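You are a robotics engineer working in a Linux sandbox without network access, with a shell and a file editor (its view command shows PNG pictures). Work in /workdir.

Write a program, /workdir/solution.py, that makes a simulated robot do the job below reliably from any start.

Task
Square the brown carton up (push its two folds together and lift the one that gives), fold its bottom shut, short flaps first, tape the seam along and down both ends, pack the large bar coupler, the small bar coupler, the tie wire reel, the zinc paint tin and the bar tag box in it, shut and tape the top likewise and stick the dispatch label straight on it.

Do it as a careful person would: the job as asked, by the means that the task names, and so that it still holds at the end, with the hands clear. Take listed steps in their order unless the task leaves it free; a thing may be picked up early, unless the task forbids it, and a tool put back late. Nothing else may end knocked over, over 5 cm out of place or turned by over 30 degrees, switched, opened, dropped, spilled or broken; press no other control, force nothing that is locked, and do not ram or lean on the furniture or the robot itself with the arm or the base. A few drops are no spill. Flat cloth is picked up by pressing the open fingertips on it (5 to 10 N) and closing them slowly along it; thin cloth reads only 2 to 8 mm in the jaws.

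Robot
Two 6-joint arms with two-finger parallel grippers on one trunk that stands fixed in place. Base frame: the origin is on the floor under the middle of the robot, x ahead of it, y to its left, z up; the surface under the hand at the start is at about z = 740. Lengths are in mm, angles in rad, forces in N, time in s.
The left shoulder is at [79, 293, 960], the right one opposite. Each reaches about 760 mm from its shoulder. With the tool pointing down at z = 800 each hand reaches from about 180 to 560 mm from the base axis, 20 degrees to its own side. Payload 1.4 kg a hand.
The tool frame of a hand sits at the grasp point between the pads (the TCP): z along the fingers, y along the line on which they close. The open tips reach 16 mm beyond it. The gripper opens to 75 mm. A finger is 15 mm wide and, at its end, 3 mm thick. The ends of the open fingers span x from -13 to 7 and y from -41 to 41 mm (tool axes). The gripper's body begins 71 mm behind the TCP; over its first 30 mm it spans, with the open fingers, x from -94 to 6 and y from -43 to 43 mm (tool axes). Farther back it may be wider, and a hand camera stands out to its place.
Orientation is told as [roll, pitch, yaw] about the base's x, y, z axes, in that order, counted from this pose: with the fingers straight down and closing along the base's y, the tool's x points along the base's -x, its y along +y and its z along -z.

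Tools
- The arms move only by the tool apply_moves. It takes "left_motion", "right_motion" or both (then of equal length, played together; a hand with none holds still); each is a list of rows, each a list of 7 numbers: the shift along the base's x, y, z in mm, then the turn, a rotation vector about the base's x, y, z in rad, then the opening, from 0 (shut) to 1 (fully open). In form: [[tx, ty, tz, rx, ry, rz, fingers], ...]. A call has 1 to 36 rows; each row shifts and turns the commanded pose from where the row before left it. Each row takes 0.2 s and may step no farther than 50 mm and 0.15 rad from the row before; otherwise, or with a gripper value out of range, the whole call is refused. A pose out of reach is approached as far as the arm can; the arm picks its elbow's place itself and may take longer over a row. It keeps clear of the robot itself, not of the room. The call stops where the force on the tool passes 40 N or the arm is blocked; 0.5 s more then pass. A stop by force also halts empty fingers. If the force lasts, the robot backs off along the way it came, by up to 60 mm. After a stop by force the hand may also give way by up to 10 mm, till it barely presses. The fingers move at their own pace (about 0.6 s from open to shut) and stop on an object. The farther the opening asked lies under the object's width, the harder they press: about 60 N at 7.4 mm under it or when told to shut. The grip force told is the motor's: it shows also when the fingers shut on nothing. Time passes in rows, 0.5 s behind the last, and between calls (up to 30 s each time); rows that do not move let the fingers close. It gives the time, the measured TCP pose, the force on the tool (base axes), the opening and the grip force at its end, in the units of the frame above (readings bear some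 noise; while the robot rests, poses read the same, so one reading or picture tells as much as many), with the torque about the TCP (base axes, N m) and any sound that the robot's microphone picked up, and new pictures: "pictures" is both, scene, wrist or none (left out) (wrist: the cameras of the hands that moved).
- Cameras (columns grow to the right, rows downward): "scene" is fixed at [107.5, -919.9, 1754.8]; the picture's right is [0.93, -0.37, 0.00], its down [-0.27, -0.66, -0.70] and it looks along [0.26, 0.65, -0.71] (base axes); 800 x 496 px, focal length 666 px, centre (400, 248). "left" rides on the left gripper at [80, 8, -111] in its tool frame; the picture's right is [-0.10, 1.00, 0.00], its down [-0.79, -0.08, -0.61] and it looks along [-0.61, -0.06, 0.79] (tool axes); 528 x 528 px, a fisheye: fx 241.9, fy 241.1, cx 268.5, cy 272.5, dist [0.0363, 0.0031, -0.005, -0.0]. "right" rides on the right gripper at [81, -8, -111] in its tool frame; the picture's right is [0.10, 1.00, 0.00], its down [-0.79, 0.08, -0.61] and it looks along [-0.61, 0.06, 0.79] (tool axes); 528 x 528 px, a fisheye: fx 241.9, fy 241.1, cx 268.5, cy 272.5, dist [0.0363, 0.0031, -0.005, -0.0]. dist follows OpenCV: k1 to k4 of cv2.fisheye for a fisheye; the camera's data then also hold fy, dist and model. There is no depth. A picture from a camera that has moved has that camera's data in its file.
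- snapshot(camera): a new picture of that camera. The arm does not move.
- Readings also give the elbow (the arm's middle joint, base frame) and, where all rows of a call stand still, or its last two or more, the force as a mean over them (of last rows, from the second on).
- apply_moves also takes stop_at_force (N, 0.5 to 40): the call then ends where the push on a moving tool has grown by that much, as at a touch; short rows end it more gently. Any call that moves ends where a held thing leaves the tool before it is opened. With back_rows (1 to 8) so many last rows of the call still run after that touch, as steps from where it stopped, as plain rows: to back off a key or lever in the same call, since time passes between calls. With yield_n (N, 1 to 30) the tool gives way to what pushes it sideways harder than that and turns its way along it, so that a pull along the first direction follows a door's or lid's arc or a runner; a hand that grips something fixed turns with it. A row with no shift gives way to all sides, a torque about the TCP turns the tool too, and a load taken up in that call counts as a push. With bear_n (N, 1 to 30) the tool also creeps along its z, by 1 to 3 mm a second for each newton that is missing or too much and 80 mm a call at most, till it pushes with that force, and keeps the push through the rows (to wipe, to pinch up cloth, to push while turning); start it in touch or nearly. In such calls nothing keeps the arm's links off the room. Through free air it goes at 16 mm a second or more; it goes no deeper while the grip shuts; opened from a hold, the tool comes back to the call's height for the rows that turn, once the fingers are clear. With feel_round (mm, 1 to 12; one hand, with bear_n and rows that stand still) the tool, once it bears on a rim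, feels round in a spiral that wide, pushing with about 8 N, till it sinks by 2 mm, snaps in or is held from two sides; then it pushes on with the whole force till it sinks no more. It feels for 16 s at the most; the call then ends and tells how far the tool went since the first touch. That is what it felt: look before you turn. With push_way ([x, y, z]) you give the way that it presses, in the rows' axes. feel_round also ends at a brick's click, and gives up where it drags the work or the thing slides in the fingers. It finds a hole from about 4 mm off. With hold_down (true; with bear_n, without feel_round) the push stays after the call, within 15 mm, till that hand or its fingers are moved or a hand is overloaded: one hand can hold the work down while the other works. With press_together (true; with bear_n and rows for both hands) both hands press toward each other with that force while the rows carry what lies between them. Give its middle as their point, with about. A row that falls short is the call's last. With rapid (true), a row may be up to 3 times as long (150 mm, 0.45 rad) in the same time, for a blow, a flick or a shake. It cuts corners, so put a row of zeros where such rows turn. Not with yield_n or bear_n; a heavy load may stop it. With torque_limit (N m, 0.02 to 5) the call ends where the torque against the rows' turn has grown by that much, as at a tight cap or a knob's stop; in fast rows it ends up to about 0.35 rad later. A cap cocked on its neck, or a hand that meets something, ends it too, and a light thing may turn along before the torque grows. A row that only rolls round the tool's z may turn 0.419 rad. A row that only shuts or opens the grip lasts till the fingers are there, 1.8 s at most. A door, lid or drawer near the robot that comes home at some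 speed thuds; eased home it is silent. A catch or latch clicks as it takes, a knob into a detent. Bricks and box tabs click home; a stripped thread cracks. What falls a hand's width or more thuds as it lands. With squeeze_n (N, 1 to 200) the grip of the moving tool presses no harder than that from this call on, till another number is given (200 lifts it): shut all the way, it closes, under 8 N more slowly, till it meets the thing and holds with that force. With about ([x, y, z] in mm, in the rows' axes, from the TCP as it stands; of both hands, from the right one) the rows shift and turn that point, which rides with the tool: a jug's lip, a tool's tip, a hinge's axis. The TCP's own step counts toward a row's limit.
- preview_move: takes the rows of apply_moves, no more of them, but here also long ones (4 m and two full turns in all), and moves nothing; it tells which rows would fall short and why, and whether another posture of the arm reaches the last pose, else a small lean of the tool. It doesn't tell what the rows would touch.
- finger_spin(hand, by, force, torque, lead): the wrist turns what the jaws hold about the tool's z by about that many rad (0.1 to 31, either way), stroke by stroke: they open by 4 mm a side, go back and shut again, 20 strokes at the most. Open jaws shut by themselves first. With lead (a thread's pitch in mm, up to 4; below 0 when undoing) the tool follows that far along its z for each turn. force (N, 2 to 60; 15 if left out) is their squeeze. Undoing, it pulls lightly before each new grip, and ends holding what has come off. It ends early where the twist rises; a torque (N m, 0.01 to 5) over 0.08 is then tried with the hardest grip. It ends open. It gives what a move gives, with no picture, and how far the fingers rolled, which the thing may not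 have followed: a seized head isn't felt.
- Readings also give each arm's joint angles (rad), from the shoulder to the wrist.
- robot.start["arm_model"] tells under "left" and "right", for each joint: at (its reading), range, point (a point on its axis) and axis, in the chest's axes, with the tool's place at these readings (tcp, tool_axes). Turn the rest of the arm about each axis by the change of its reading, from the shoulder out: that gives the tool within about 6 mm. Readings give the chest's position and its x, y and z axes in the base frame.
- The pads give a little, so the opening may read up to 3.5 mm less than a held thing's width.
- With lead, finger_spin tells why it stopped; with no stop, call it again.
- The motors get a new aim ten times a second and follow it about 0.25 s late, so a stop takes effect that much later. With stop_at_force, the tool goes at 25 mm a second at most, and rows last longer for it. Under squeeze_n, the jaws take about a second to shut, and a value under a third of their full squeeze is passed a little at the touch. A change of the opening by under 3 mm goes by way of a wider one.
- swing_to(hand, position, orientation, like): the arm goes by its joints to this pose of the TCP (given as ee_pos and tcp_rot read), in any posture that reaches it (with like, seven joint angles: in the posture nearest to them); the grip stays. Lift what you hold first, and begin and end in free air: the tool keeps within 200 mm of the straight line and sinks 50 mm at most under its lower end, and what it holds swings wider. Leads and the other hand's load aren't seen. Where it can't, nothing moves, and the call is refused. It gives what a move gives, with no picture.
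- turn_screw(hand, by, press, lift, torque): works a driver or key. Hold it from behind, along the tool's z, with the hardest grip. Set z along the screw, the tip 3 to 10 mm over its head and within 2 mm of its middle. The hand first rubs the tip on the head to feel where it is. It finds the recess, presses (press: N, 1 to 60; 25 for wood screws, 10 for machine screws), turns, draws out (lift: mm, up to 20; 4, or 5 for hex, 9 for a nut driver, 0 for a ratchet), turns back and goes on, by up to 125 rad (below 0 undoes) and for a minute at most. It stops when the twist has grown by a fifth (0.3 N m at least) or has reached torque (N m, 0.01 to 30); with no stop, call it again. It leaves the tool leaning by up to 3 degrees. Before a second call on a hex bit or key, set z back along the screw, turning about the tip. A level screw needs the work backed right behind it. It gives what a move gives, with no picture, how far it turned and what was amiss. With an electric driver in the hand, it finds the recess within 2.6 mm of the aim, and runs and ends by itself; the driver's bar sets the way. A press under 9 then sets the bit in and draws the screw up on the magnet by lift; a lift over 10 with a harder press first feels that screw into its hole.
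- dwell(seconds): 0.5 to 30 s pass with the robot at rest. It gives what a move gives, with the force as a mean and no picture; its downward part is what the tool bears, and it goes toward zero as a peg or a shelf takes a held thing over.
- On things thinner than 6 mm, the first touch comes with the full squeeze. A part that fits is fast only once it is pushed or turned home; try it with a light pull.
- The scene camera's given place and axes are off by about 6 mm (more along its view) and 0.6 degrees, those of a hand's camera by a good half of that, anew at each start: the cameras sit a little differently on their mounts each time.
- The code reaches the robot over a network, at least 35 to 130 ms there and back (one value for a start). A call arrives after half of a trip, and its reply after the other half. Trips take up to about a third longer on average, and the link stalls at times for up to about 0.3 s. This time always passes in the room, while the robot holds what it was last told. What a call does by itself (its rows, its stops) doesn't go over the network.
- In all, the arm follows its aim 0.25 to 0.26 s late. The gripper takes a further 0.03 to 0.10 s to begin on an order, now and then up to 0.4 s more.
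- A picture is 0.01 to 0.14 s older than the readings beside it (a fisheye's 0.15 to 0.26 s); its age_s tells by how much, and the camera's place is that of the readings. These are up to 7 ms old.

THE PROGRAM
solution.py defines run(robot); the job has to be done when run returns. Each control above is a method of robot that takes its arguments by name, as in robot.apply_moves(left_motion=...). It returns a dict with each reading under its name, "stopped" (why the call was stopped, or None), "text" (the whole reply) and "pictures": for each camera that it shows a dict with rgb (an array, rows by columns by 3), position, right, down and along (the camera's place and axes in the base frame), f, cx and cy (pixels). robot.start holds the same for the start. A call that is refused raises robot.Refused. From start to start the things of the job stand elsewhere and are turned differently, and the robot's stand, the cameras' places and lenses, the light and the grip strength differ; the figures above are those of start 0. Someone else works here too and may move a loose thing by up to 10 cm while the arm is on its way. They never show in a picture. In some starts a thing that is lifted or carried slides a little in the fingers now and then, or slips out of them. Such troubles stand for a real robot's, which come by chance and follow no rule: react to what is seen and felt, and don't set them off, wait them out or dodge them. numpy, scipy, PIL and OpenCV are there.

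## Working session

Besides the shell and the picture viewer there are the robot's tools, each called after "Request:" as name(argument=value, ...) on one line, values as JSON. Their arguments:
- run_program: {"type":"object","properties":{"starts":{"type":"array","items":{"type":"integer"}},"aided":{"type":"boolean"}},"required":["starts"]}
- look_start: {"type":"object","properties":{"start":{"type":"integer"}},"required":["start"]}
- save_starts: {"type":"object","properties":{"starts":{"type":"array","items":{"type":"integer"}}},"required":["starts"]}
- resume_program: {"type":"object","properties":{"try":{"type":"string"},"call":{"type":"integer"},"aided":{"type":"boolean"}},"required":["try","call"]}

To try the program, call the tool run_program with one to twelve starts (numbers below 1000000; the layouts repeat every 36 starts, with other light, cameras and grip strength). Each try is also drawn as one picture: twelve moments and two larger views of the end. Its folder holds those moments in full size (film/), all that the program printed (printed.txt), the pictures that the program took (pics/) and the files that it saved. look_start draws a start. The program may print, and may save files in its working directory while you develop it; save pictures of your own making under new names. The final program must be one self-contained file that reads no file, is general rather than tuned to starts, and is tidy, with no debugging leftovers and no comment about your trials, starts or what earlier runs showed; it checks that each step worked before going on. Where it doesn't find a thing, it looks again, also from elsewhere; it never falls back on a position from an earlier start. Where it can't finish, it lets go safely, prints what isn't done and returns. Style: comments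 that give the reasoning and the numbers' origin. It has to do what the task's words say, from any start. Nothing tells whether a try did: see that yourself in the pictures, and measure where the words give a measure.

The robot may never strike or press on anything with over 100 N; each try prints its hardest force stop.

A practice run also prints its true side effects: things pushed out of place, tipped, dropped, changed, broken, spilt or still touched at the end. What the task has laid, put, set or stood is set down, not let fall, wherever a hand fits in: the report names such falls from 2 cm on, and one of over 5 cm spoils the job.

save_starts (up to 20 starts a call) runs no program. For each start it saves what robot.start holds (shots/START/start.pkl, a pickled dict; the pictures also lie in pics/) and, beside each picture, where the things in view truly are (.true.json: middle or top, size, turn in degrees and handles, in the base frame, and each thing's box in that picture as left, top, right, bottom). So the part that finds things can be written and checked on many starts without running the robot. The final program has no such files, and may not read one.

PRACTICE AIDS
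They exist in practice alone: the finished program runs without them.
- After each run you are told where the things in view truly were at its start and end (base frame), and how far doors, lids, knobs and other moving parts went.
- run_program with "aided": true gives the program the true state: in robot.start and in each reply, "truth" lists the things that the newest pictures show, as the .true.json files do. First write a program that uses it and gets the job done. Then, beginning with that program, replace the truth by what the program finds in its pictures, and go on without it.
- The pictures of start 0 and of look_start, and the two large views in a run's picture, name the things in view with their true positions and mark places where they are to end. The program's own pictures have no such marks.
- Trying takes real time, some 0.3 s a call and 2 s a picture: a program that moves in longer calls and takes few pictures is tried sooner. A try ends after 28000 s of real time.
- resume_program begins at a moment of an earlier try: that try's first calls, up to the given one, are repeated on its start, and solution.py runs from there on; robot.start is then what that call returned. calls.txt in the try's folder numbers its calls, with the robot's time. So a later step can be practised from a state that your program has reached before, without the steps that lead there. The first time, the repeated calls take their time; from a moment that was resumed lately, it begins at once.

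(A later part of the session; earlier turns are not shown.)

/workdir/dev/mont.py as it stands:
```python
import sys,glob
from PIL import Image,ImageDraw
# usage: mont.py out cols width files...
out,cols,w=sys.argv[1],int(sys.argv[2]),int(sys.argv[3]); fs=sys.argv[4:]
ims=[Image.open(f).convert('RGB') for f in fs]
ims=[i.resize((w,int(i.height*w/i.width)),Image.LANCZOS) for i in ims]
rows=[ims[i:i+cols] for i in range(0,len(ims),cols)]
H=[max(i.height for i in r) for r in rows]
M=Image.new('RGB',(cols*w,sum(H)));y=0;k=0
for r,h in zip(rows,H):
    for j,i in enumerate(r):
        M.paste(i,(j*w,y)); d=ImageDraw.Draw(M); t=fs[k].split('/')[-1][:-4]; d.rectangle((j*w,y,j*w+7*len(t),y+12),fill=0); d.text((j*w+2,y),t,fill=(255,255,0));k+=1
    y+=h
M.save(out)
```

```bash
cd /workdir; ls dev runs; cat dev/drv.py; cat dev/p3.py; cat dev/mk.sh dev/last.sh
```

```text
dev:
cal1.py
cal2.py
cal3.py
cam.py
drv.py
kin.py
last.sh
mk.sh
mont.py
p1.py
p2.py
p3.py
p4.py

runs:
003_start4
004_start4
005_start4
006_start11
006_start34
006_start4
006_start5
007_start4
008_start4
009_start4
np.set_printoptions(precision=1,suppress=True,linewidth=200)
HANDS=('left','right')
def grav(h,q):
    def U(q):
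        p1,p2,p3,p4,p,R,B=chain(h,q)
        return 9.81e-3*(1.47*(p1+p2)[2]/2+0.98*(p2+p3)[2]/2+0.47*(p3+0.8*(p4-p3))[2]+0.4*(p4+20*R[:,2])[2]+0.6*(p4+80*R[:,2])[2])
    return -np.array([(U(q+1e-5*e)-U(q))/1e-5 for e in np.eye(6)])
CAL={'right':(np.radians([0.27,-0.42,0.06,-0.4,1.13,1.03]),np.array([0.37,0.79,0.81])*1.745,np.radians([-0.06,-0.57,0.22])),
     'left':(np.radians([0.28,0.19,-0.61,0.96,-1.0,0.87]),np.array([4.89,2.36,-1.11])*1.745,np.radians([0.21,-0.73,0.3]))}
def dq(h,q): return CAL[h][0]+math.radians(0.14)*grav(h,q)*[0,.3,.6,1,0,0]
def toread(h,p,R):
    q=ik(h,p-CAL[h][1],rv(-CAL[h][2])@R)
    if q is None: raise ValueError(f'unreachable {h} {p}')
    return fk(h,q-dq(h,q))
def totrue(h,p,R):
    q=ik(h,p,R); p,R=fk(h,q+dq(h,q)); return p+CAL[h][1],rv(CAL[h][2])@R
class Drv:
    def __init__(s,robot):
        s.r=robot; s.o=robot.start; s.P={};s.R={};s.G={}; s.T={}; s.n=0; s.log=[]
        for h in HANDS: s.sync(h); s.G[h]=min(1,max(0,s.o[h+'_finger_gap']/75)) if s.o[h+'_finger_force']<3 else 0
        s.note(s.o)
    def note(s,o):
        for t in o.get('truth',[]) or []: s.T[t['name'].replace('brown carton ','')]=t
        s.log.append({k:v for k,v in o.items() if k not in('pictures',)})
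    def save(s): pickle.dump(s.log,open('log.pkl','wb'))
    def pose(s,h): return totrue(h,np.array(s.o[h+'_ee_pos']),rpyR(s.o[h+'_tcp_rot']))
    def sync(s,h): s.P[h],s.R[h]=s.pose(h)
    def snap(s,*cs):
        for c in cs:
            o=s.r.snapshot(camera=c); s.note(o); s.n+=1
        return o['pictures'][c]
    def play(s,paths,tag='',**k):
        n=max(len(v) for v in paths.values())
        for h in paths: paths[h]=list(paths[h])+[paths[h][-1]]*(n-len(paths[h]))
        for h in paths:
            m=min(margin(h,*toread(h,p,R)) for p,R,g in paths[h])
            if m<0: print('!! margin',tag,h,m,ik(h,*paths[h][-1][:2]))
        for i in range(0,n,36):
            a={}
            for h,pa in paths.items():
                rows=[]
                for p,R,g in pa[i:i+36]:
                    p0,R0=toread(h,s.P[h],s.R[h]);p1,R1=toread(h,p,R); rows.append([*map(float,p1-p0),*map(float,logR(R1@R0.T)),float(g)]); s.P[h],s.R[h],s.G[h]=p,R,g
                a[h+'_motion']=rows
            s.o=o=s.r.apply_moves(**a,**k); s.note(o); s.n+=1
            odd={x:y for x,y in o.items() if x not in('stopped','text','time_s','truth','pictures','chest position','chest axes') and not x.startswith(('left_','right_')) and 'joints allow' not in x}
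            if odd or o['stopped']: print('   **',o['stopped'],odd)
            if o['stopped']: break
        for h in paths:
            p,R=s.pose(h)
            print(f'{s.n} t{o["time_s"]} {tag} {h[0]}',p,'err',p-s.P[h],np.degrees(logR(R@s.R[h].T)),'F',o[h+'_wrist_force'],'gap',o[h+'_finger_gap'],o[h+'_finger_force'])
            if o['stopped'] or any('out of reach' in x for x in o): s.sync(h)
        return o
    def line(s,h,ways,v=30,w=0.12):
        out=[];p0,R0,g0=s.P[h],s.R[h],s.G[h]
        for wy in ways:
            p,R,g=(list(wy)+[None,None])[:3]
            p=p0 if p is None else np.array(p,float); R=R0 if R is None else R; g=g0 if g is None else g
            r=logR(R@R0.T); n=int(max(1,np.ceil(np.linalg.norm(p-p0)/v),np.ceil(np.linalg.norm(r)/w)))
            out+=[(p0+(p-p0)*t,rv(r*t)@R0,g) for t in np.arange(1,n+1)/n]; p0,R0,g0=p,R,g
        return out
    def jline(s,h,p,R,g=None,v=35,w=0.12):
        q0=ik(h,s.P[h],s.R[h]);q1=ik(h,p,R); g=s.G[h] if g is None else g
        n=1
        while True:
            ps=[fk(h,q0+(q1-q0)*t) for t in np.arange(n+1)/n]
            if all(np.linalg.norm(a[0]-b[0])<=v and np.linalg.norm(logR(a[1]@b[1].T))<=w for a,b in zip(ps,ps[1:])): break
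            n+=1
        return [(a,b,g) for a,b in ps[1:]]
    def go(s,h,p=None,R=None,g=None,v=30,tag='',**k): return s.play({h:s.line(h,[(p,R,g)],v)},tag,**k)
    def jgo(s,h,p,R,g=None,tag='',**k): return s.play({h:s.jline(h,np.array(p,float),R,g)},tag,**k)
    def rel(s,h,d,**k): return s.go(h,s.P[h]+np.array(d,float),**k)
    def state(s):
        c=s.T.get('brown carton',{})
        cur={t['name'].replace('brown carton ','') for t in s.log[-1].get('truth',[])}
        print('      carton',c.get('centre'),c.get('yaw'),c.get('tilt'),' '.join(f"{''.join(w[0] for w in n.split())}={t['now']:.{1 if 'wall' in n else 0}f}{'' if n in cur else '?'}" for n,t in sorted(s.T.items(),key=lambda a:a[0].split()[::-1]) if 'now' in t))

class Fake:
    """dry run: kinematics only"""
    def __init__(s,start): s.start=dict(start); s.o=dict(start)
    def apply_moves(s,**k):
        o=dict(s.o)
        for h in HANDS:
            p=np.array(o[h+'_ee_pos']);R=rpyR(o[h+'_tcp_rot'])
            for r in k.get(h+'_motion',[]):
                assert np.linalg.norm(r[:3])<50 and np.linalg.norm(r[3:6])<0.15,r
                p=p+r[:3];R=rv(r[3:6])@R
            o[h+'_ee_pos']=p;o[h+'_tcp_rot']=Rrpy(R)
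        s.o=o;return o
    def snapshot(s,camera): return {'pictures':{camera:None}}
    def dwell(s,seconds): return s.o
def run(robot):
    import sys,io
    so=sys.stdout; sys.stdout=f=open('out.txt','w')
    d=Drv(robot)
    try: exp(d)
    finally:
        d.save(); f.close(); sys.stdout=so
def exp(d):
    RL=Rx(-45)@Ry(-10)@DOWN; RR=Rx(35)@Ry(-20)@DOWN
    TL=np.array([-1,0,16]);TR=np.array([-1,0,16])
    def tl(p,R=RL): return np.array(p,float)-R@TL
    def tr(p,R=RR): return np.array(p,float)-R@TR
    def tips(): print('      tips',d.pose('left')[0]+d.pose('left')[1]@TL,d.pose('right')[0]+d.pose('right')[1]@TR)
    d.play({'left':d.jline('left',tl([428,-15,830]),RL,0),'right':d.jline('right',tr([430,-450,810]),RR,0)})
    d.play({'left':d.line('left',[(tl([428,-15,750]),)]),'right':d.line('right',[(tr([430,-450,750]),)])})
    z=738
    d.play({'left':d.line('left',[(tl([428,-15,z-3]),)]),'right':d.line('right',[(tr([430,-450,z]),)])});tips()
    for s in (15,30,45,60,75,90,105):
        A=Rx(-s*0.19)@Ry(s*0.08)@RL;B=Rx(s*0.19)@Ry(s*0.08)@RR
        o=d.play({'left':d.line('left',[(tl([428-s*.3,-25-s,z-3],A),A)],5),'right':d.line('right',[(tr([430-s*.3,-435+s,z],B),B)],5)});tips();d.state()
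        if d.T['left wall']['now']>10 or o['stopped']: break
    d.snap('left','right','scene')
#!/bin/bash
# mk.sh exp.py [run-dir call] : build solution.py and dry-run it for reach
cd /workdir; cat dev/kin.py dev/drv.py $1 > solution.py
cd tmp; python3 - $2 $3 <<'P'
import sys,runpy,pickle
m=runpy.run_path('/workdir/solution.py')
if len(sys.argv)>2:
    L=pickle.load(open(f'/workdir/runs/{sys.argv[1]}/log.pkl','rb'))[:int(sys.argv[2])+1]; st=[o for o in L if 'left_ee_pos' in o][-1]
else: st=pickle.load(open('/workdir/shots/4/start.pkl','rb'))
m['run'](m['Fake'](st))
P
grep '!!' out.txt; echo built
#!/bin/bash
cd /workdir/runs; r=$(ls | tail -1); echo $r; cat $r/out.txt; cd $r/pics; python3 /workdir/dev/mont.py /workdir/tmp/a.png ${1:-4} ${2:-420} $(ls *.png | grep -v ^000 | tail -n ${3:-12})
```

```bash
cd /workdir; cat dev/kin.py dev/cam.py; cat shots/4/pics/000_scene.true.json | head -150
```

```text
import numpy as np, math, time, pickle
from scipy.spatial.transform import Rotation as Rot
DOWN=np.diag([-1.,1.,-1.])
def rv(v): return Rot.from_rotvec(np.asarray(v,float)).as_matrix()
def Rx(a): return rv([math.radians(a),0,0])
def Ry(a): return rv([0,math.radians(a),0])
def Rz(a): return rv([0,0,math.radians(a)])
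def logR(R): return Rot.from_matrix(R).as_rotvec()
def rpyR(r): return Rot.from_euler('xyz',r).as_matrix()@DOWN
def Rrpy(R): return Rot.from_matrix(R@DOWN).as_euler('xyz')
SIDE={'left':1.0,'right':-1.0}
QLO=np.array([-2.583,-1.535,0.035,-1.535,0.035,-2.059]); QHI=np.array([3.019,2.059,3.054,1.535,3.106,2.059])
UPPER,FORE,FORE_BEND,WRIST,HAND,CRANK,CHEST=264.0,252.24,0.2402,74.0,166.2,44.1,960.0
def _ry(a):
    c,s=math.cos(a),math.sin(a); return np.array([[c,0,s],[0,1,0],[-s,0,c]])
def _rz(a):
    c,s=math.cos(a),math.sin(a); return np.array([[c,-s,0],[s,c,0],[0,0,1]])
def _rx(a):
    c,s=math.cos(a),math.sin(a); return np.array([[1,0,0],[0,c,-s],[0,s,c]])
def chain(h,q):
    s=-SIDE[h]
    A=_rz(s*q[0]); p1=np.array([60,300*SIDE[h],CHEST])+20*A[:,0]
    p2=p1+UPPER*(A@_ry(q[1]))[:,2]
    p3=p2+FORE*(A@_ry(q[1]+q[2]-FORE_BEND))[:,2]
    B=A@_ry(q[1]+q[2]+q[3]); p4=p3+WRIST*B[:,2]
    R=B@_rx(s*(q[4]-math.pi/2))@_rz(s*q[5])
    return p1,p2,p3,p4,p4+HAND*R[:,2]+CRANK*R[:,0],R,B
def fk(h,q): return chain(h,q)[4:6]
def ik(h,p,R):
    s=-SIDE[h]
    w=np.asarray(p,float)-HAND*R[:,2]-CRANK*R[:,0]-[60,300*SIDE[h],CHEST]
    az=math.atan2(w[1],w[0]); L=_rz(-az)@R
    pitch=math.atan2(L[0,2],L[2,2])
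    if pitch<-0.8: pitch+=2*math.pi
    lean=-math.asin(max(-1,min(1,L[1,2])))
    M=_rx(-lean)@_ry(-pitch)@L; roll=math.atan2(M[1,0],M[0,0])
    r=math.hypot(w[0],w[1])-20-WRIST*math.sin(pitch); z=w[2]-WRIST*math.cos(pitch)
    c=(r*r+z*z-UPPER**2-FORE**2)/(2*UPPER*FORE)
    if abs(c)>1: return None
    e=math.acos(c)
    q1=math.atan2(r,z)-math.atan2(FORE*math.sin(e),UPPER+FORE*c)
    q2=e+FORE_BEND
    return np.array([s*az,q1,q2,pitch-q1-q2,math.pi/2+s*lean,s*roll])
def margin(h,p,R):
    q=ik(h,p,R)
    if q is None: return -1.0
    return float(min((q-QLO).min(),(QHI-q).min(),q[2]-FORE_BEND-0.2))
def unit(v):
    v=np.asarray(v,float); return v/np.linalg.norm(v)
def axes(z,x=None,y=None):
    z=unit(z)
    if x is not None: y=unit(np.cross(z,x)); x=np.cross(y,z)
    else: x=unit(np.cross(y,z)); y=np.cross(z,x)
    return np.column_stack([x,y,z])
import numpy as np, cv2, json, pickle
from PIL import Image
def project(c,P):
    P=np.asarray(P,float); d=P-np.asarray(c['position'])
    x=d@np.asarray(c['right']); y=d@np.asarray(c['down']); z=d@np.asarray(c['along'])
    if c.get('model')=='fisheye':
        r=np.hypot(x,y)+1e-9; t=np.arctan2(r,z); k=c['dist']
        td=t*(1+k[0]*t**2+k[1]*t**4+k[2]*t**6+k[3]*t**8)
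        return np.stack([c['cx']+c['f']*td*x/r, c['cy']+c['fy']*td*y/r],-1)
    z=np.where(z>1,z,1e-3)
    return np.stack([c['cx']+c['f']*x/z, c['cy']+c['f']*y/z],-1)
def ray(c,uv):
    uv=np.asarray(uv,float)
    x=(uv[...,0]-c['cx'])/c['f']; y=(uv[...,1]-c['cy'])/c.get('fy',c['f'])
    if c.get('model')=='fisheye':
        td=np.hypot(x,y)+1e-9; t=td.copy(); k=c['dist']
        for _ in range(10): t=td/(1+k[0]*t**2+k[1]*t**4+k[2]*t**6+k[3]*t**8)
        v=np.stack([np.sin(t)*x/td,np.sin(t)*y/td,np.cos(t)],-1)
    else:
        v=np.stack([x,y,np.ones_like(x)],-1); v/=np.linalg.norm(v,axis=-1,keepdims=True)
    return v@np.array([c['right'],c['down'],c['along']])
def onz(c,uv,z):
    d=ray(c,uv); p=np.asarray(c['position']); return p+d*((z-p[2])/d[...,2])[...,None]
def ortho(c,x0,x1,y0,y1,z,s=1.0):
    X,Y=np.meshgrid(np.arange(x1,x0,-s),np.arange(y1,y0,-s),indexing='ij')
    uv=project(c,np.stack([X,Y,np.full_like(X,z)],-1)).astype(np.float32)
    return cv2.remap(c['rgb'],uv[...,0],uv[...,1],cv2.INTER_CUBIC)
def load(p):
    c=json.load(open(p.replace('.png','.json'))); c['rgb']=np.array(Image.open(p).convert('RGB')); return c
def tri(obs):
    A=np.zeros((3,3));b=np.zeros(3)
    for c,uv in obs:
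        d=ray(c,uv);M=np.eye(3)-np.outer(d,d);A+=M;b+=M@np.asarray(c['position'])
    return np.linalg.solve(A,b)
{"time_s": 0.0, "things": [{"name": "brown carton", "centre": [460.0, -145.0, 742.0], "size": [240.0, 101.0, 4.0], "yaw": -90.0, "tilt": 0, "foot_top_z": [740.0, 743.0]}, {"name": "large bar coupler", "centre": [297.0, 89.0, 756.0], "size": [37.0, 60.0, 32.0], "yaw": -177.0, "tilt": 0, "foot_top_z": [740.0, 772.0], "box": [289, 210, 318, 240]}, {"name": "brown carton inside", "top": [415.0, -145.0, 828.0], "size": [228.0, 158.0], "yaw": -90.0}, {"name": "small bar coupler", "centre": [340.0, 220.0, 753.0], "size": [30.0, 50.0, 26.0], "yaw": -120.0, "tilt": 0, "foot_top_z": [740.0, 766.0], "box": [266, 162, 292, 180]}, {"name": "tie wire reel", "centre": [488.0, 22.0, 755.0], "size": [56.0, 56.0, 30.0], "yaw": 95.0, "tilt": 0, "foot_top_z": [740.0, 770.0], "box": [379, 172, 406, 202]}, {"name": "zinc paint tin", "centre": [362.0, 138.0, 760.0], "size": [52.0, 52.0, 40.0], "yaw": 86.0, "tilt": 0, "foot_top_z": [740.0, 780.0], "box": [298, 174, 324, 203]}, {"name": "bar tag box", "centre": [444.0, 137.0, 755.0], "size": [75.0, 45.0, 30.0], "yaw": 88.0, "tilt": 0, "foot_top_z": [740.0, 770.0], "box": [321, 144, 348, 175]}, {"name": "dispatch label", "centre": [605.0, 70.0, 815.0], "size": [76.0, 114.0, 0.0], "yaw": -90.0, "tilt": 0, "foot_top_z": [814.0, 816.0], "box": [384, 96, 448, 154]}, {"name": "brown carton left bottom flap", "centre": [370.0, -110.0, 749.0], "handles": [[335.0, -137.0, 750.0]], "moves": "turns", "axis": [0.0, -1.0, 0.03], "pivot": [413.0, -110.0, 749.0], "now": 0.0, "shut_open": [90.0, 0.0], "box": [372, 229, 439, 310]}, {"name": "brown carton front bottom flap", "centre": [366.0, -145.0, 742.0], "handles": [[331.0, -106.0, 742.0]], "moves":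 "turns", "axis": [0.0, 1.0, 0.0], "pivot": [409.0, -145.0, 742.0], "now": 0.0, "shut_open": [90.0, 0.0], "box": [375, 278, 439, 337]}, {"name": "brown carton left wall", "centre": [460.0, -110.0, 749.0], "moves": "turns", "axis": [-1.0, 0.0, 0.0], "pivot": [460.0, -195.0, 750.0], "now": 2.0, "shut_open": [90.0, 0.0], "box": [385, 197, 472, 282]}, {"name": "label feeder", "centre": [631.0, 70.0, 777.0], "size": [120.0, 118.0, 75.0], "yaw": -90.0, "tilt": 0, "foot_top_z": [740.0, 815.0], "box": [389, 82, 464, 164]}, {"name": "brown carton back bottom flap", "centre": [366.0, -315.0, 752.0], "handles": [[331.0, -354.0, 752.0]], "moves": "turns", "axis": [0.0, -1.0, 0.0], "pivot": [409.0, -315.0, 752.0], "now": 0.0, "shut_open": [90.0, 0.0], "box": [411, 285, 524, 398]}, {"name": "brown carton left top flap", "centre": [550.0, -110.0, 749.0], "handles": [[585.0, -110.0, 749.0]], "moves": "turns", "axis": [0.0, 1.0, -0.03], "pivot": [507.0, -110.0, 749.0], "now": 0.0, "shut_open": [90.0, 0.0], "box": [416, 172, 499, 250]}, {"name": "brown carton back wall", "centre": [460.0, -315.0, 752.0], "moves": "turns", "axis": [-1.0, 0.0, 0.0], "pivot": [460.0, -435.0, 750.0], "now": 178.0, "shut_open": [90.0, 0.0], "box": [439, 250, 560, 368]}, {"name": "brown carton front top flap", "centre": [554.0, -145.0, 742.0], "handles": [[589.0, -145.0, 742.0]], "moves": "turns", "axis": [0.0, -1.0, 0.0], "pivot": [511.0, -145.0, 742.0], "now": 0.0, "shut_open": [90.0, 0.0], "box": [444, 172, 502, 251]}]}
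```

View /workdir/shots/4/pics/000_scene.png

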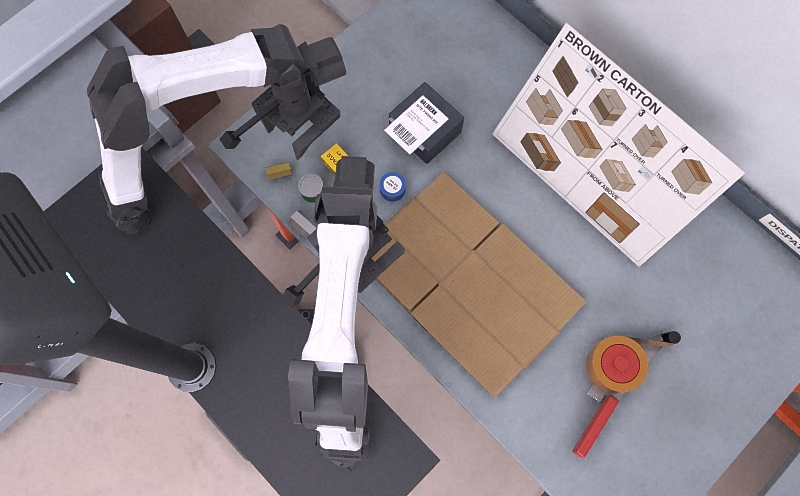

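View /workdir/start0/pics/000_scene.png

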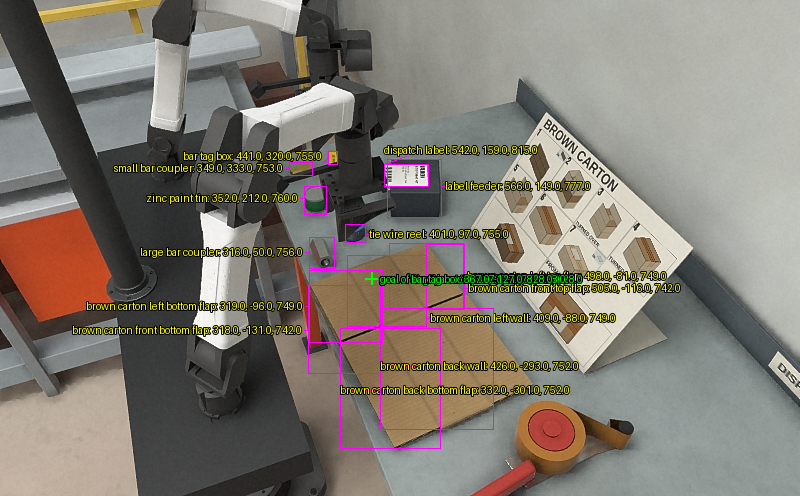

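```bash
cd /workdir; cat runs/007_start4/out.txt; cat runs/008_start4/out.txt; cat runs/009_start4/out.txt; cat dev/p4.py; cat dev/p2.py
```

```text
1 t3.7  l [426.9  -4.  844.3] err [2.6 1.  2.4] [ 0.1 -0.2 -0.1] F [-1.2, 0.9, 0.7] gap 0.0 42.0
1 t3.7  r [ 431.6 -435.3  849.9] err [-0.8 -1.5  1. ] [-0.1  0.3  0.2] F [1.0, -0.4, 0.3] gap 75.0 0.2
2 t4.9  l [427.3  -5.  776.4] err [ 3.1 -0.1  4.5] [ 0.1 -0.3 -0. ] F [-0.1, 0.0, 0.0] gap 0.0 42.4
2 t4.9  r [ 431.2 -436.1  801.9] err [-1.2 -2.3  3. ] [-0.3  0.2 -0.1] F [-0.8, 0.8, 0.5] gap 75.0 0.1
3 t5.7  l [427.2  -3.  762. ] err [3.  1.9 2.1] [ 0.2 -0.   0.1] F [-1.1, 0.2, 1.6] gap 0.0 42.7
3 t5.7  r [ 432.8 -436.7  788.7] err [ 0.5 -2.9  1.7] [-0.4  0.  -0.1] F [0.4, -0.8, 1.0] gap 75.0 0.1
      tips [431.  -13.  750.1] [ 435.5 -453.1  749.8]
4 t6.6  l [426.7  -3.1 756.3] err [2.4 1.9 2.4] [0.2 0.  0.1] F [0.9, -0.7, 0.2] gap 0.0 42.6
4 t6.6  r [ 433.4 -436.   784.8] err [ 1.1 -2.2  3.8] [-0.4 -0.1  0. ] F [-1.7, 0.5, 1.7] gap 74.7 0.0
      tips [430.5 -13.1 744.4] [ 436.2 -452.5  746. ]
5 t7.4  l [426.   -3.6 750.4] err [1.7 1.4 2.5] [0.1 0.2 0. ] F [-1.2, 1.7, 1.4] gap 0.0 42.4
5 t7.4  r [ 433.7 -436.2  784. ] err [ 1.4 -2.4  9. ] [-0.4 -0.2  0. ] F [-2.6, 1.0, 3.3] gap 74.7 0.1
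      tips [429.7 -13.6 738.5] [ 436.5 -452.7  745.2]
6 t8.2  l [425.8  -4.2 750.2] err [1.5 0.8 8.2] [-0.4  0.3 -0.2] F [-1.4, 1.9, 2.7] gap 0.0 42.2
6 t8.2  r [ 434.5 -436.3  783.8] err [ 2.2 -2.5 14.8] [-0.6 -0.3 -0. ] F [-2.6, -0.4, 6.4] gap 74.7 0.1
      tips [429.4 -14.3 738.3] [ 437.4 -452.9  745. ]
      carton [460.0, -145.0, 742.0] -90.0 0 bbf=0 fbf=0 lbf=0 rbf=-0 btf=0? ftf=0? ltf=0? rtf=-0 bw=178 lw=2 rw=2
9 t10.2  r [ 437.1 -419.6  780.5] err [  4.8 -10.8   6.5] [-1.3 -1.4 -1. ] F [-0.8, -4.3, 5.1] gap 75.0 0.0
      carton [460.0, -145.0, 742.0] -90.0 0 bbf=0 fbf=0 lbf=0 rbf=-0 btf=0? ftf=0? ltf=0? rtf=-0 bw=178 lw=2 rw=2
      tips [429.1 -14.7 738.4] [ 440.4 -436.8  742. ]
10 t11.4  r [ 438.1 -402.5  780.8] err [ 5.8 -8.7  6.9] [-0.8 -1.7 -0.6] F [-0.2, -5.1, 5.3] gap 75.0 0.1
      carton [461.0, -134.0, 742.0] -90.0 0 bbf=0 fbf=0 lbf=0 rbf=-0 btf=0? ftf=0? ltf=0? rtf=-0 bw=178 lw=2 rw=2
      tips [429.1 -14.7 738.4] [ 441.8 -419.3  742.2]
13 t12.9 a10 r [ 435.4 -399.7  795.6] err [  3.1 -11.7  -4.7] [-2.3 -1.4 -0.4] F [0.6, -2.6, -0.1] gap 75.0 0.1
      carton [460.0, -134.0, 747.0] -90.0 2 bbf=0 fbf=0 lbf=0 rbf=-0 btf=0? ftf=0? ltf=0? rtf=-0 bw=178 lw=2 rw=2
14 t14.7 a30 r [ 438.  -382.9  839.8] err [  5.7 -15.   -7.4] [-3.6 -1.6 -0.6] F [-0.7, -3.2, -0.5] gap 75.0 0.0
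      carton [461.0, -131.0, 762.0] -89.0 10 bbf=0 fbf=0 lbf=0 rbf=-0 btf=0? ftf=0? ltf=0? rtf=-0 bw=178 lw=2 rw=2
17 t17.1 a60 r [ 453.  -362.   894.7] err [ 20.7 -43.2  -6.2] [-9.2 -7.1 -2.4] F [2.1, -9.8, 1.2] gap 75.0 0.2
      carton [465.0, -125.0, 779.0] -87.0 18 bbf=0 fbf=0 lbf=0 rbf=-0 btf=0? ftf=0? ltf=0? rtf=-0 bw=178 lw=2 rw=2
18 t19.3 a90 r [ 457.4 -280.7  919.4] err [ 25.1 -33.9  -0.8] [-8.6 -7.2 -3.4] F [0.3, -5.5, 1.4] gap 75.0 0.1
      carton [471.0, -120.0, 772.0] -85.0 14 bbf=2 fbf=0? lbf=0 rbf=-0 btf=0 ftf=0? ltf=0? rtf=-0 bw=138 lw=42 rw=42
21 t21.0 a75 r [ 434.3 -286.9  915.6] err [ 1.9 -2.8  0.4] [-1.2 -0.4 -0.3] F [-0.9, 0.1, -0.1] gap 75.0 0.1
      carton [463.0, -122.0, 775.0] -89.0 16 bbf=2 fbf=0? lbf=0 rbf=-0 btf=0 ftf=0? ltf=0? rtf=-0 bw=143 lw=37 rw=37
22 t23.2 a105 r [ 453.  -256.4  928.3] err [ 20.7 -46.9  13. ] [-5.9 -5.3 -5.9] F [-2.7, -22.3, 12.2] gap 75.3 0.9
      carton [472.0, -119.0, 775.0] -85.0 15 bbf=-1 fbf=1 lbf=0 rbf=5 btf=0? ftf=0? ltf=0? rtf=-0 bw=128 lw=52 rw=52
23 t25.2 a80 r [ 434.4 -274.7  916. ] err [ 2.1 -2.9 -2. ] [-1.3 -0.4 -0.1] F [-1.1, 0.0, -1.2] gap 75.0 0.0
      carton [463.0, -123.0, 772.0] -89.0 15 bbf=-1 fbf=1 lbf=0 rbf=1 btf=0? ftf=0? ltf=0? rtf=-0 bw=134 lw=46 rw=46
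   ** stopped in row 11 (right hand): the force on the tool passed its limit at 48 N (the readings are from after the stop); the commanded pose is now the measured one {'stops so far': '1, the hardest at 48 N', 'stopped in row 11 (right hand)': 'the force on the tool passed its limit at 48 N (the readings are from after the stop); the commanded pose is now the measured one'}
24 t28.1 a120 r [ 460.5 -253.   940.4] err [ 28.1 -78.2  39.6] [-5.1 -8.7 -8.3] F [-1.1, -2.4, 0.9] gap 75.0 0.0
      carton [476.0, -115.0, 784.0] -83.0 20 bbf=-1 fbf=1 lbf=0 rbf=3 btf=0? ftf=0? ltf=0? rtf=-0 bw=133 lw=47 rw=47
   ** None {'stops so far': '1, the hardest at 48 N'}
27 t31.1 a85 r [ 440.3 -265.5  920.3] err [ 7.9 -6.1  0.7] [-1.2 -2.1 -1. ] F [-0.7, -3.8, 1.0] gap 75.0 0.1
      carton [466.0, -120.0, 776.0] -88.0 17 bbf=-1 fbf=1? lbf=0 rbf=1 btf=0 ftf=0? ltf=0? rtf=-0 bw=135 lw=45 rw=45
      carton [466.0, -120.0, 778.0] -89.0 17 bbf=-1 fbf=1? lbf=0 rbf=1 btf=0 ftf=0? ltf=0? rtf=-0 bw=136 lw=44 rw=44
1 t3.8  l [426.4  -4.7 846. ] err [2.1 1.4 3.2] [-0.  -0.5 -0.2] F [-0.5, 0.5, 0.7] gap 0.0 42.0
1 t3.8  r [ 428.4 -456.5  824.6] err [-1.5 -0.9  0.6] [-0.1  0.3 -0.2] F [-1.2, 1.7, 0.6] gap 0.0 36.4
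2 t5.0  l [426.6  -6.3 766.9] err [ 2.4 -0.2  4.2] [-0.1 -0.4 -0.2] F [-0.9, 0.3, -0.1] gap 0.0 42.4
2 t5.0  r [ 429.6 -458.7  766.4] err [-0.3 -3.   2.3] [-0.3 -0.1 -0.2] F [-0.4, 0.5, 0.5] gap 0.0 36.7
3 t5.8  l [427.1  -6.2 751.5] err [ 2.8 -0.1  4.8] [-0.2 -0.4 -0.1] F [-1.2, 0.4, 1.2] gap 0.0 42.7
3 t5.8  r [ 431.1 -458.9  756.2] err [ 1.2 -3.2  5.2] [-0.3 -0.1 -0.1] F [-1.7, -0.7, 5.2] gap 0.0 37.1
      tips [430.9 -15.2 738.8] [ 436.2 -453.2  742.1]
4 t7.7  l [427.9 -24.4 751.7] err [3.6 4.7 4.9] [ 0.2 -0.3  0.1] F [0.0, 1.8, 2.8] gap 0.0 42.6
4 t7.7  r [ 434.6 -445.8  756.8] err [  4.7 -20.2   5.7] [-3.2 -1.4 -0.8] F [-0.4, -5.0, 3.4] gap 0.0 37.2
      tips [431.7 -33.3 738.9] [ 440.1 -441.   742.6]
      carton [459.0, -151.0, 742.0] -89.0 0 bbf=0 fbf=0 lbf=0 btf=0 ftf=0? ltf=0 bw=178 lw=2
5 t8.9 a8 r [ 436.3 -444.9  766.2] err [  6.4 -19.9  -5.4] [-4.7 -1.5 -0.2] F [-0.1, -2.0, -0.3] gap 0.0 37.0
      carton [459.0, -150.0, 744.0] -89.0 1 bbf=0 fbf=0 lbf=0 btf=0 ftf=0? ltf=0 bw=178 lw=2
6 t10.1 a16 r [ 435.6 -444.1  785.4] err [  5.7 -22.6  -6.3] [-5.  -1.6 -0.4] F [0.9, -5.3, 0.3] gap 0.0 37.4
      carton [459.0, -150.0, 750.0] -89.0 4 bbf=0 fbf=0 lbf=0 btf=0 ftf=0? ltf=0 bw=178 lw=2
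7 t11.5 a30 r [ 437.9 -440.   816.3] err [  8.  -31.5  -8.2] [-6.9 -2.5 -0.6] F [1.2, -5.9, -0.3] gap 0.0 37.2
      carton [460.0, -149.0, 759.0] -88.0 8 bbf=0 fbf=0 lbf=0 rbf=-0 btf=0? ftf=0? ltf=0 bw=178 lw=2 rw=2
10 t13.9 a60 r [ 446.1 -411.   868.7] err [ 16.2 -55.   -8.6] [-11.7  -6.3  -1.5] F [1.1, -12.5, 1.9] gap 0.0 36.8
10 t13.9 a60 l [438.2  -6.3 752.7] err [14.  10.1  8.2] [ 1.3 -2.5  0.8] F [-1.6, 7.0, 7.6] gap 0.0 41.8
      carton [469.0, -129.0, 777.0] -88.0 16 bbf=0 fbf=0 lbf=0 rbf=-0 btf=0? ftf=0? ltf=0 bw=178 lw=2 rw=2
11 t16.2 a90 r [ 485.1 -382.9  901.6] err [  55.2 -100.4    5.9] [-19.3 -17.7  -6.6] F [1.3, -23.2, 9.0] gap 0.0 37.2
      carton [484.0, -116.0, 786.0] -83.0 22 bbf=0 fbf=0 lbf=0 rbf=-0 btf=0? ftf=0? ltf=0 bw=178 lw=2 rw=2
12 t18.3 a65 r [ 430.2 -354.6  881.1] err [ 0.3 -9.8 -1.8] [-2.1 -0.6 -0.1] F [1.0, -3.8, 0.1] gap 0.0 37.2
      carton [470.0, -122.0, 796.0] -89.0 27 bbf=0 fbf=-0 lbf=0 rbf=0 btf=0? ftf=0? ltf=0 bw=178 lw=2 rw=2
13 t20.7 a100 r [ 431.3 -258.6  893.7] err [ 1.5 -2.2  0.2] [ 0.1 -0.  -0.2] F [0.0, -1.6, 0.2] gap 0.0 37.4
      carton [473.0, -120.0, 807.0] -87.0 32 bbf=0 fbf=-0 lbf=0 rbf=1 btf=0? ftf=0? ltf=0 bw=159 lw=21 rw=21
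14 t22.9 a70 r [ 429.2 -334.1  886.8] err [-0.7 -1.  -0.8] [-0.  -0.1 -0. ] F [-2.3, 0.9, -0.5] gap 0.0 37.0
      carton [472.0, -130.0, 793.0] -87.0 25 bbf=0 fbf=-0 lbf=0 rbf=1 btf=0? ftf=0? ltf=0 bw=162 lw=18 rw=18
15 t25.8 a112 r [ 430.  -226.9  883.6] err [ 0.1 -0.6 -1.2] [ 0.   0.2 -0.1] F [0.4, -2.0, 0.3] gap 0.0 37.4
      carton [473.0, -117.0, 815.0] -87.0 37 bbf=0 fbf=-0 lbf=0 rbf=1 btf=0? ftf=0? ltf=0 bw=162 lw=18 rw=18
18 t28.8 a70 r [ 429.7 -332.7  887.9] err [-0.2  0.4  0.3] [-0.  -0.6  0.1] F [-0.9, 0.4, -0.7] gap 0.0 37.2
      carton [472.0, -129.0, 795.0] -87.0 26 bbf=0 fbf=-0 lbf=0 rbf=1 btf=0? ftf=0? ltf=0? rtf=-0 bw=164 lw=16 rw=16
19 t30.7  l [422.5   3.3 890.4] err [-1.8 -0.3 -4. ] [0.3 0.6 0.1] F [0.4, -0.2, -0.2] gap 0.0 42.0
19 t30.7  r [ 429.4 -384.1  888. ] err [-0.5 -1.   0.4] [-0.1 -0.5  0.1] F [-1.1, -0.9, 0.1] gap 0.0 37.4
      carton [473.0, -117.0, 773.0] -89.0 15 bbf=0 fbf=-0 lbf=0 rbf=1 btf=0? ftf=0? ltf=0? rtf=-0 bw=164 lw=16 rw=16
      carton [473.0, -117.0, 772.0] -89.0 15 bbf=0 fbf=-0 lbf=0 rbf=1 btf=0? ftf=0? ltf=0? rtf=-0 bw=164 lw=16 rw=16
1 t3.9  l [426.9  -3.4 844. ] err [2.7 0.6 3. ] [ 0.1 -0.3  0.2] F [-0.5, 0.6, 0.7] gap 0.0 42.0
1 t3.9  r [ 422.7 -458.7  823.1] err [-0.9 -0.2  1.1] [-0.3  0.5 -0.3] F [-1.2, 2.1, 0.8] gap 0.0 36.4
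2 t5.1  l [426.8  -4.  764.9] err [ 2.6 -0.   3.9] [ 0.1 -0.1  0.1] F [-0.7, 1.1, 0.4] gap 0.0 42.8
2 t5.1  r [ 423.8 -460.   764.3] err [ 0.2 -1.6  2.2] [-0.6  0.2 -0.2] F [0.1, -1.0, 1.2] gap 0.0 37.1
3 t5.9  l [424.8  -3.8 749.6] err [0.6 0.2 3.5] [-0.1  0.1  0. ] F [-3.0, 2.1, 3.6] gap 0.0 41.7
3 t5.9  r [ 424.5 -460.5  755.3] err [ 0.9 -2.   5.2] [-0.4  0.1 -0.2] F [-2.5, 1.7, 1.7] gap 0.0 37.4
      tips [428.6 -14.8 738.5] [ 430.9 -452.2  743.2]
4 t7.7  l [424.3 -25.9 751.6] err [4.3 2.6 6.1] [-0.1 -0.5 -0. ] F [0.0, 2.9, 2.4] gap 0.0 42.5
4 t7.7  r [ 426.  -452.1  755.4] err [  6.7 -23.1   5.7] [-3.2 -2.5 -1.2] F [-0.9, -7.1, 4.1] gap 0.0 36.4
      tips [427.9 -37.5 741.1] [ 432.9 -443.9  743.5]
      carton [460.0, -154.0, 742.0] -89.0 0 bbf=0 fbf=0 lbf=0 btf=0 ftf=0? ltf=0 bw=178.0 lw=2.0
5 t9.2  l [424.1 -27.1 751.8] err [ 8.4 15.9  6.8] [ 2.  -1.4  0.4] F [-3.7, 10.5, 10.8] gap 0.0 42.0
5 t9.2  r [ 425.7 -451.2  755.4] err [ 10.6 -36.6   6. ] [-6.2 -3.6 -1.7] F [-2.3, -8.9, 5.6] gap 0.0 36.3
      tips [427.7 -38.8 741.4] [ 432.6 -443.   743.5]
      carton [461.0, -155.0, 742.0] -89.0 0 bbf=0 fbf=0 lbf=0 btf=0 ftf=0? ltf=0 bw=178.0 lw=2.0
6 t10.6  l [428.9 -31.4 753.3] err [17.5 26.   8.9] [ 2.4 -1.8  1.9] F [-5.0, 18.8, 13.0] gap 0.0 41.7
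6 t10.6  r [ 427.  -453.3  755. ] err [ 16.2 -53.1   6. ] [-9.7 -5.2 -2. ] F [-4.1, -13.5, 9.5] gap 0.0 37.0
      tips [432.7 -43.5 743.5] [ 434.  -445.3  743. ]
      carton [465.0, -158.0, 744.0] -90.0 1 bbf=0 fbf=0 lbf=0 btf=0 ftf=0? ltf=0 bw=177.7 lw=2.3
7 t12.1  l [441.9 -36.4 755.1] err [34.7 35.6 11.2] [ 3.  -3.7  4.2] F [-2.0, 18.9, 9.5] gap 0.0 42.2
7 t12.1  r [ 429.  -455.8  755.2] err [ 22.4 -70.    6.6] [-13.3  -7.   -2.1] F [-4.5, -16.6, 11.8] gap 0.0 36.6
      tips [446.2 -48.7 745.8] [ 436.1 -447.9  743.2]
      carton [476.0, -163.0, 745.0] -92.0 1 bbf=0 fbf=0 lbf=0 btf=0 ftf=0? ltf=0 bw=176.9 lw=3.1
8 t13.5  l [455.2 -43.1 755.5] err [52.3 43.4 12.2] [ 3.1 -5.9  7.1] F [-5.6, 27.9, 18.0] gap 0.0 41.9
8 t13.5  r [ 428.8 -457.8  754. ] err [ 26.5 -86.5   5.8] [-16.7  -8.7  -2.8] F [-4.9, -17.8, 12.4] gap 0.0 36.6
      tips [460.2 -55.7 746.9] [ 436.1 -450.1  741.9]
      carton [488.0, -170.0, 745.0] -94.0 2 bbf=0 fbf=0 lbf=0 btf=0 ftf=0? ltf=0 bw=176.5 lw=3.5
9 t14.9  l [473.1 -48.6 756.8] err [74.5 52.5 14.1] [ 3.  -8.7 10.3] F [-2.4, 29.6, 15.3] gap 0.0 42.1
9 t14.9  r [ 429.5 -459.7  753.4] err [  31.4 -102.9    5.7] [-19.8 -10.2  -3.2] F [-4.8, -20.6, 11.1] gap 0.0 36.2
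      tips [479.1 -61.3 749. ] [ 436.9 -452.   741.3]
      carton [502.0, -175.0, 746.0] -96.0 2 bbf=0 fbf=0 lbf=0 btf=0 ftf=0? ltf=0 bw=176.1 lw=3.9
   ** stopped in row 3 (left hand): the force on the tool passed its limit at 44 N (the readings are from after the stop); the commanded pose is now the measured one {'stops so far': '1, the hardest at 44 N', 'stopped in row 3 (left hand)': 'the force on the tool passed its limit at 44 N (the readings are from after the stop); the commanded pose is now the measured one'}
10 t16.0  l [483.2 -47.3 762.9] err [88.9 68.5 20.9] [  5.7 -12.8  12. ] F [-0.6, -0.6, 0.0] gap 0.0 0.1
10 t16.0  r [ 434.  -475.   756.2] err [  40.1 -132.7    9. ] [-26.4 -12.1  -3.7] F [-1.4, -2.8, 3.1] gap 0.0 37.0
      tips [489.8 -59.9 755.5] [ 441.6 -468.2  743.8]
      carton [507.0, -180.0, 742.0] -97.0 0 bbf=0 fbf=0 lbf=0 btf=0 ftf=0? ltf=0 bw=178.0 lw=2.0
def run(robot):
    d=Drv(robot); rng=np.random.default_rng(1)
    d.snap('scene')
    c=np.array(d.T['left wall']['pivot'])
    park={'left':([260,380,950],Rz(10)@DOWN),'right':([260,-520,950],Rz(-40)@DOWN)}
    d.jgo('left',*park['left'])
    for h in('right','left'):
        n=0
        while n<22:
            p=np.array([c[0],c[1],0])+[rng.uniform(-150,120),rng.uniform(-200,250),rng.uniform(850,1020)]
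            az=math.degrees(math.atan2(p[1]-300*SIDE[h],p[0]-60))
            R=Rz(az)@Ry(-rng.uniform(-10,65))@Rx(rng.uniform(-45,45))@Rz(rng.uniform(-100,100))@DOWN
            if margin(h,p,R)<0.1: continue
            cam=p+R@[80,0,-111]; al=R@[-0.61,0,0.79]
            v=R.T@unit(c-cam)
            if unit(c-cam)@al<0.78 or v[0]<-0.5: continue
            pa=d.jline(h,p,R,1)
            if min(min(a[2],(a+b@[80,0,-111])[2],(a+b@[-94,0,-71])[2]) for a,b,g in pa)<(850 if h=='right' else 870): continue
            d.play({h:pa+pa[-1:]},pictures='wrist'); n+=1
        d.jgo(h,*park[h])
    d.snap('scene')
    d.save()
def run(robot):
    d=Drv(robot)
    d.jgo('right',[430,-560,900],Ry(-10)@DOWN); d.snap('right')
    for n,t in d.T.items():
        if 'tape' in n: print(t)
    d.jgo('left',[400,60,930],Rz(-80)@Ry(-55)@DOWN)
    d.jgo('right',[420,-80,860],DOWN,g=1); d.snap('left')
    d.jgo('right',[420,-110,860],Rz(80)@DOWN,g=1); d.snap('left')
    d.go('right',g=0); d.snap('left','right')
    d.jgo('right',[580,-520,830],Rz(-70)@Ry(-30)@DOWN,g=1); d.snap('right')
    d.jgo('right',[650,-560,830],Rz(-50)@Ry(-50)@DOWN,g=1); d.snap('right')
    d.jgo('right',[640,-620,830],Rz(-10)@Ry(-55)@DOWN,g=1); d.snap('right')
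    d.jgo('right',[500,-640,830],Rz(40)@Ry(-10)@Rx(-20)@DOWN,g=1); d.snap('right')
    d.jgo('right',[500,-640,830],Rz(-90)@Ry(-20)@Rx(20)@DOWN,g=1); d.snap('right')
    d.jgo('right',[700,-300,930],Ry(-60)@DOWN,g=1); d.snap('right')
    for n,t in d.T.items():
        if 'tape' in n: print(t)
    print(d.T.keys())
    d.save()
```

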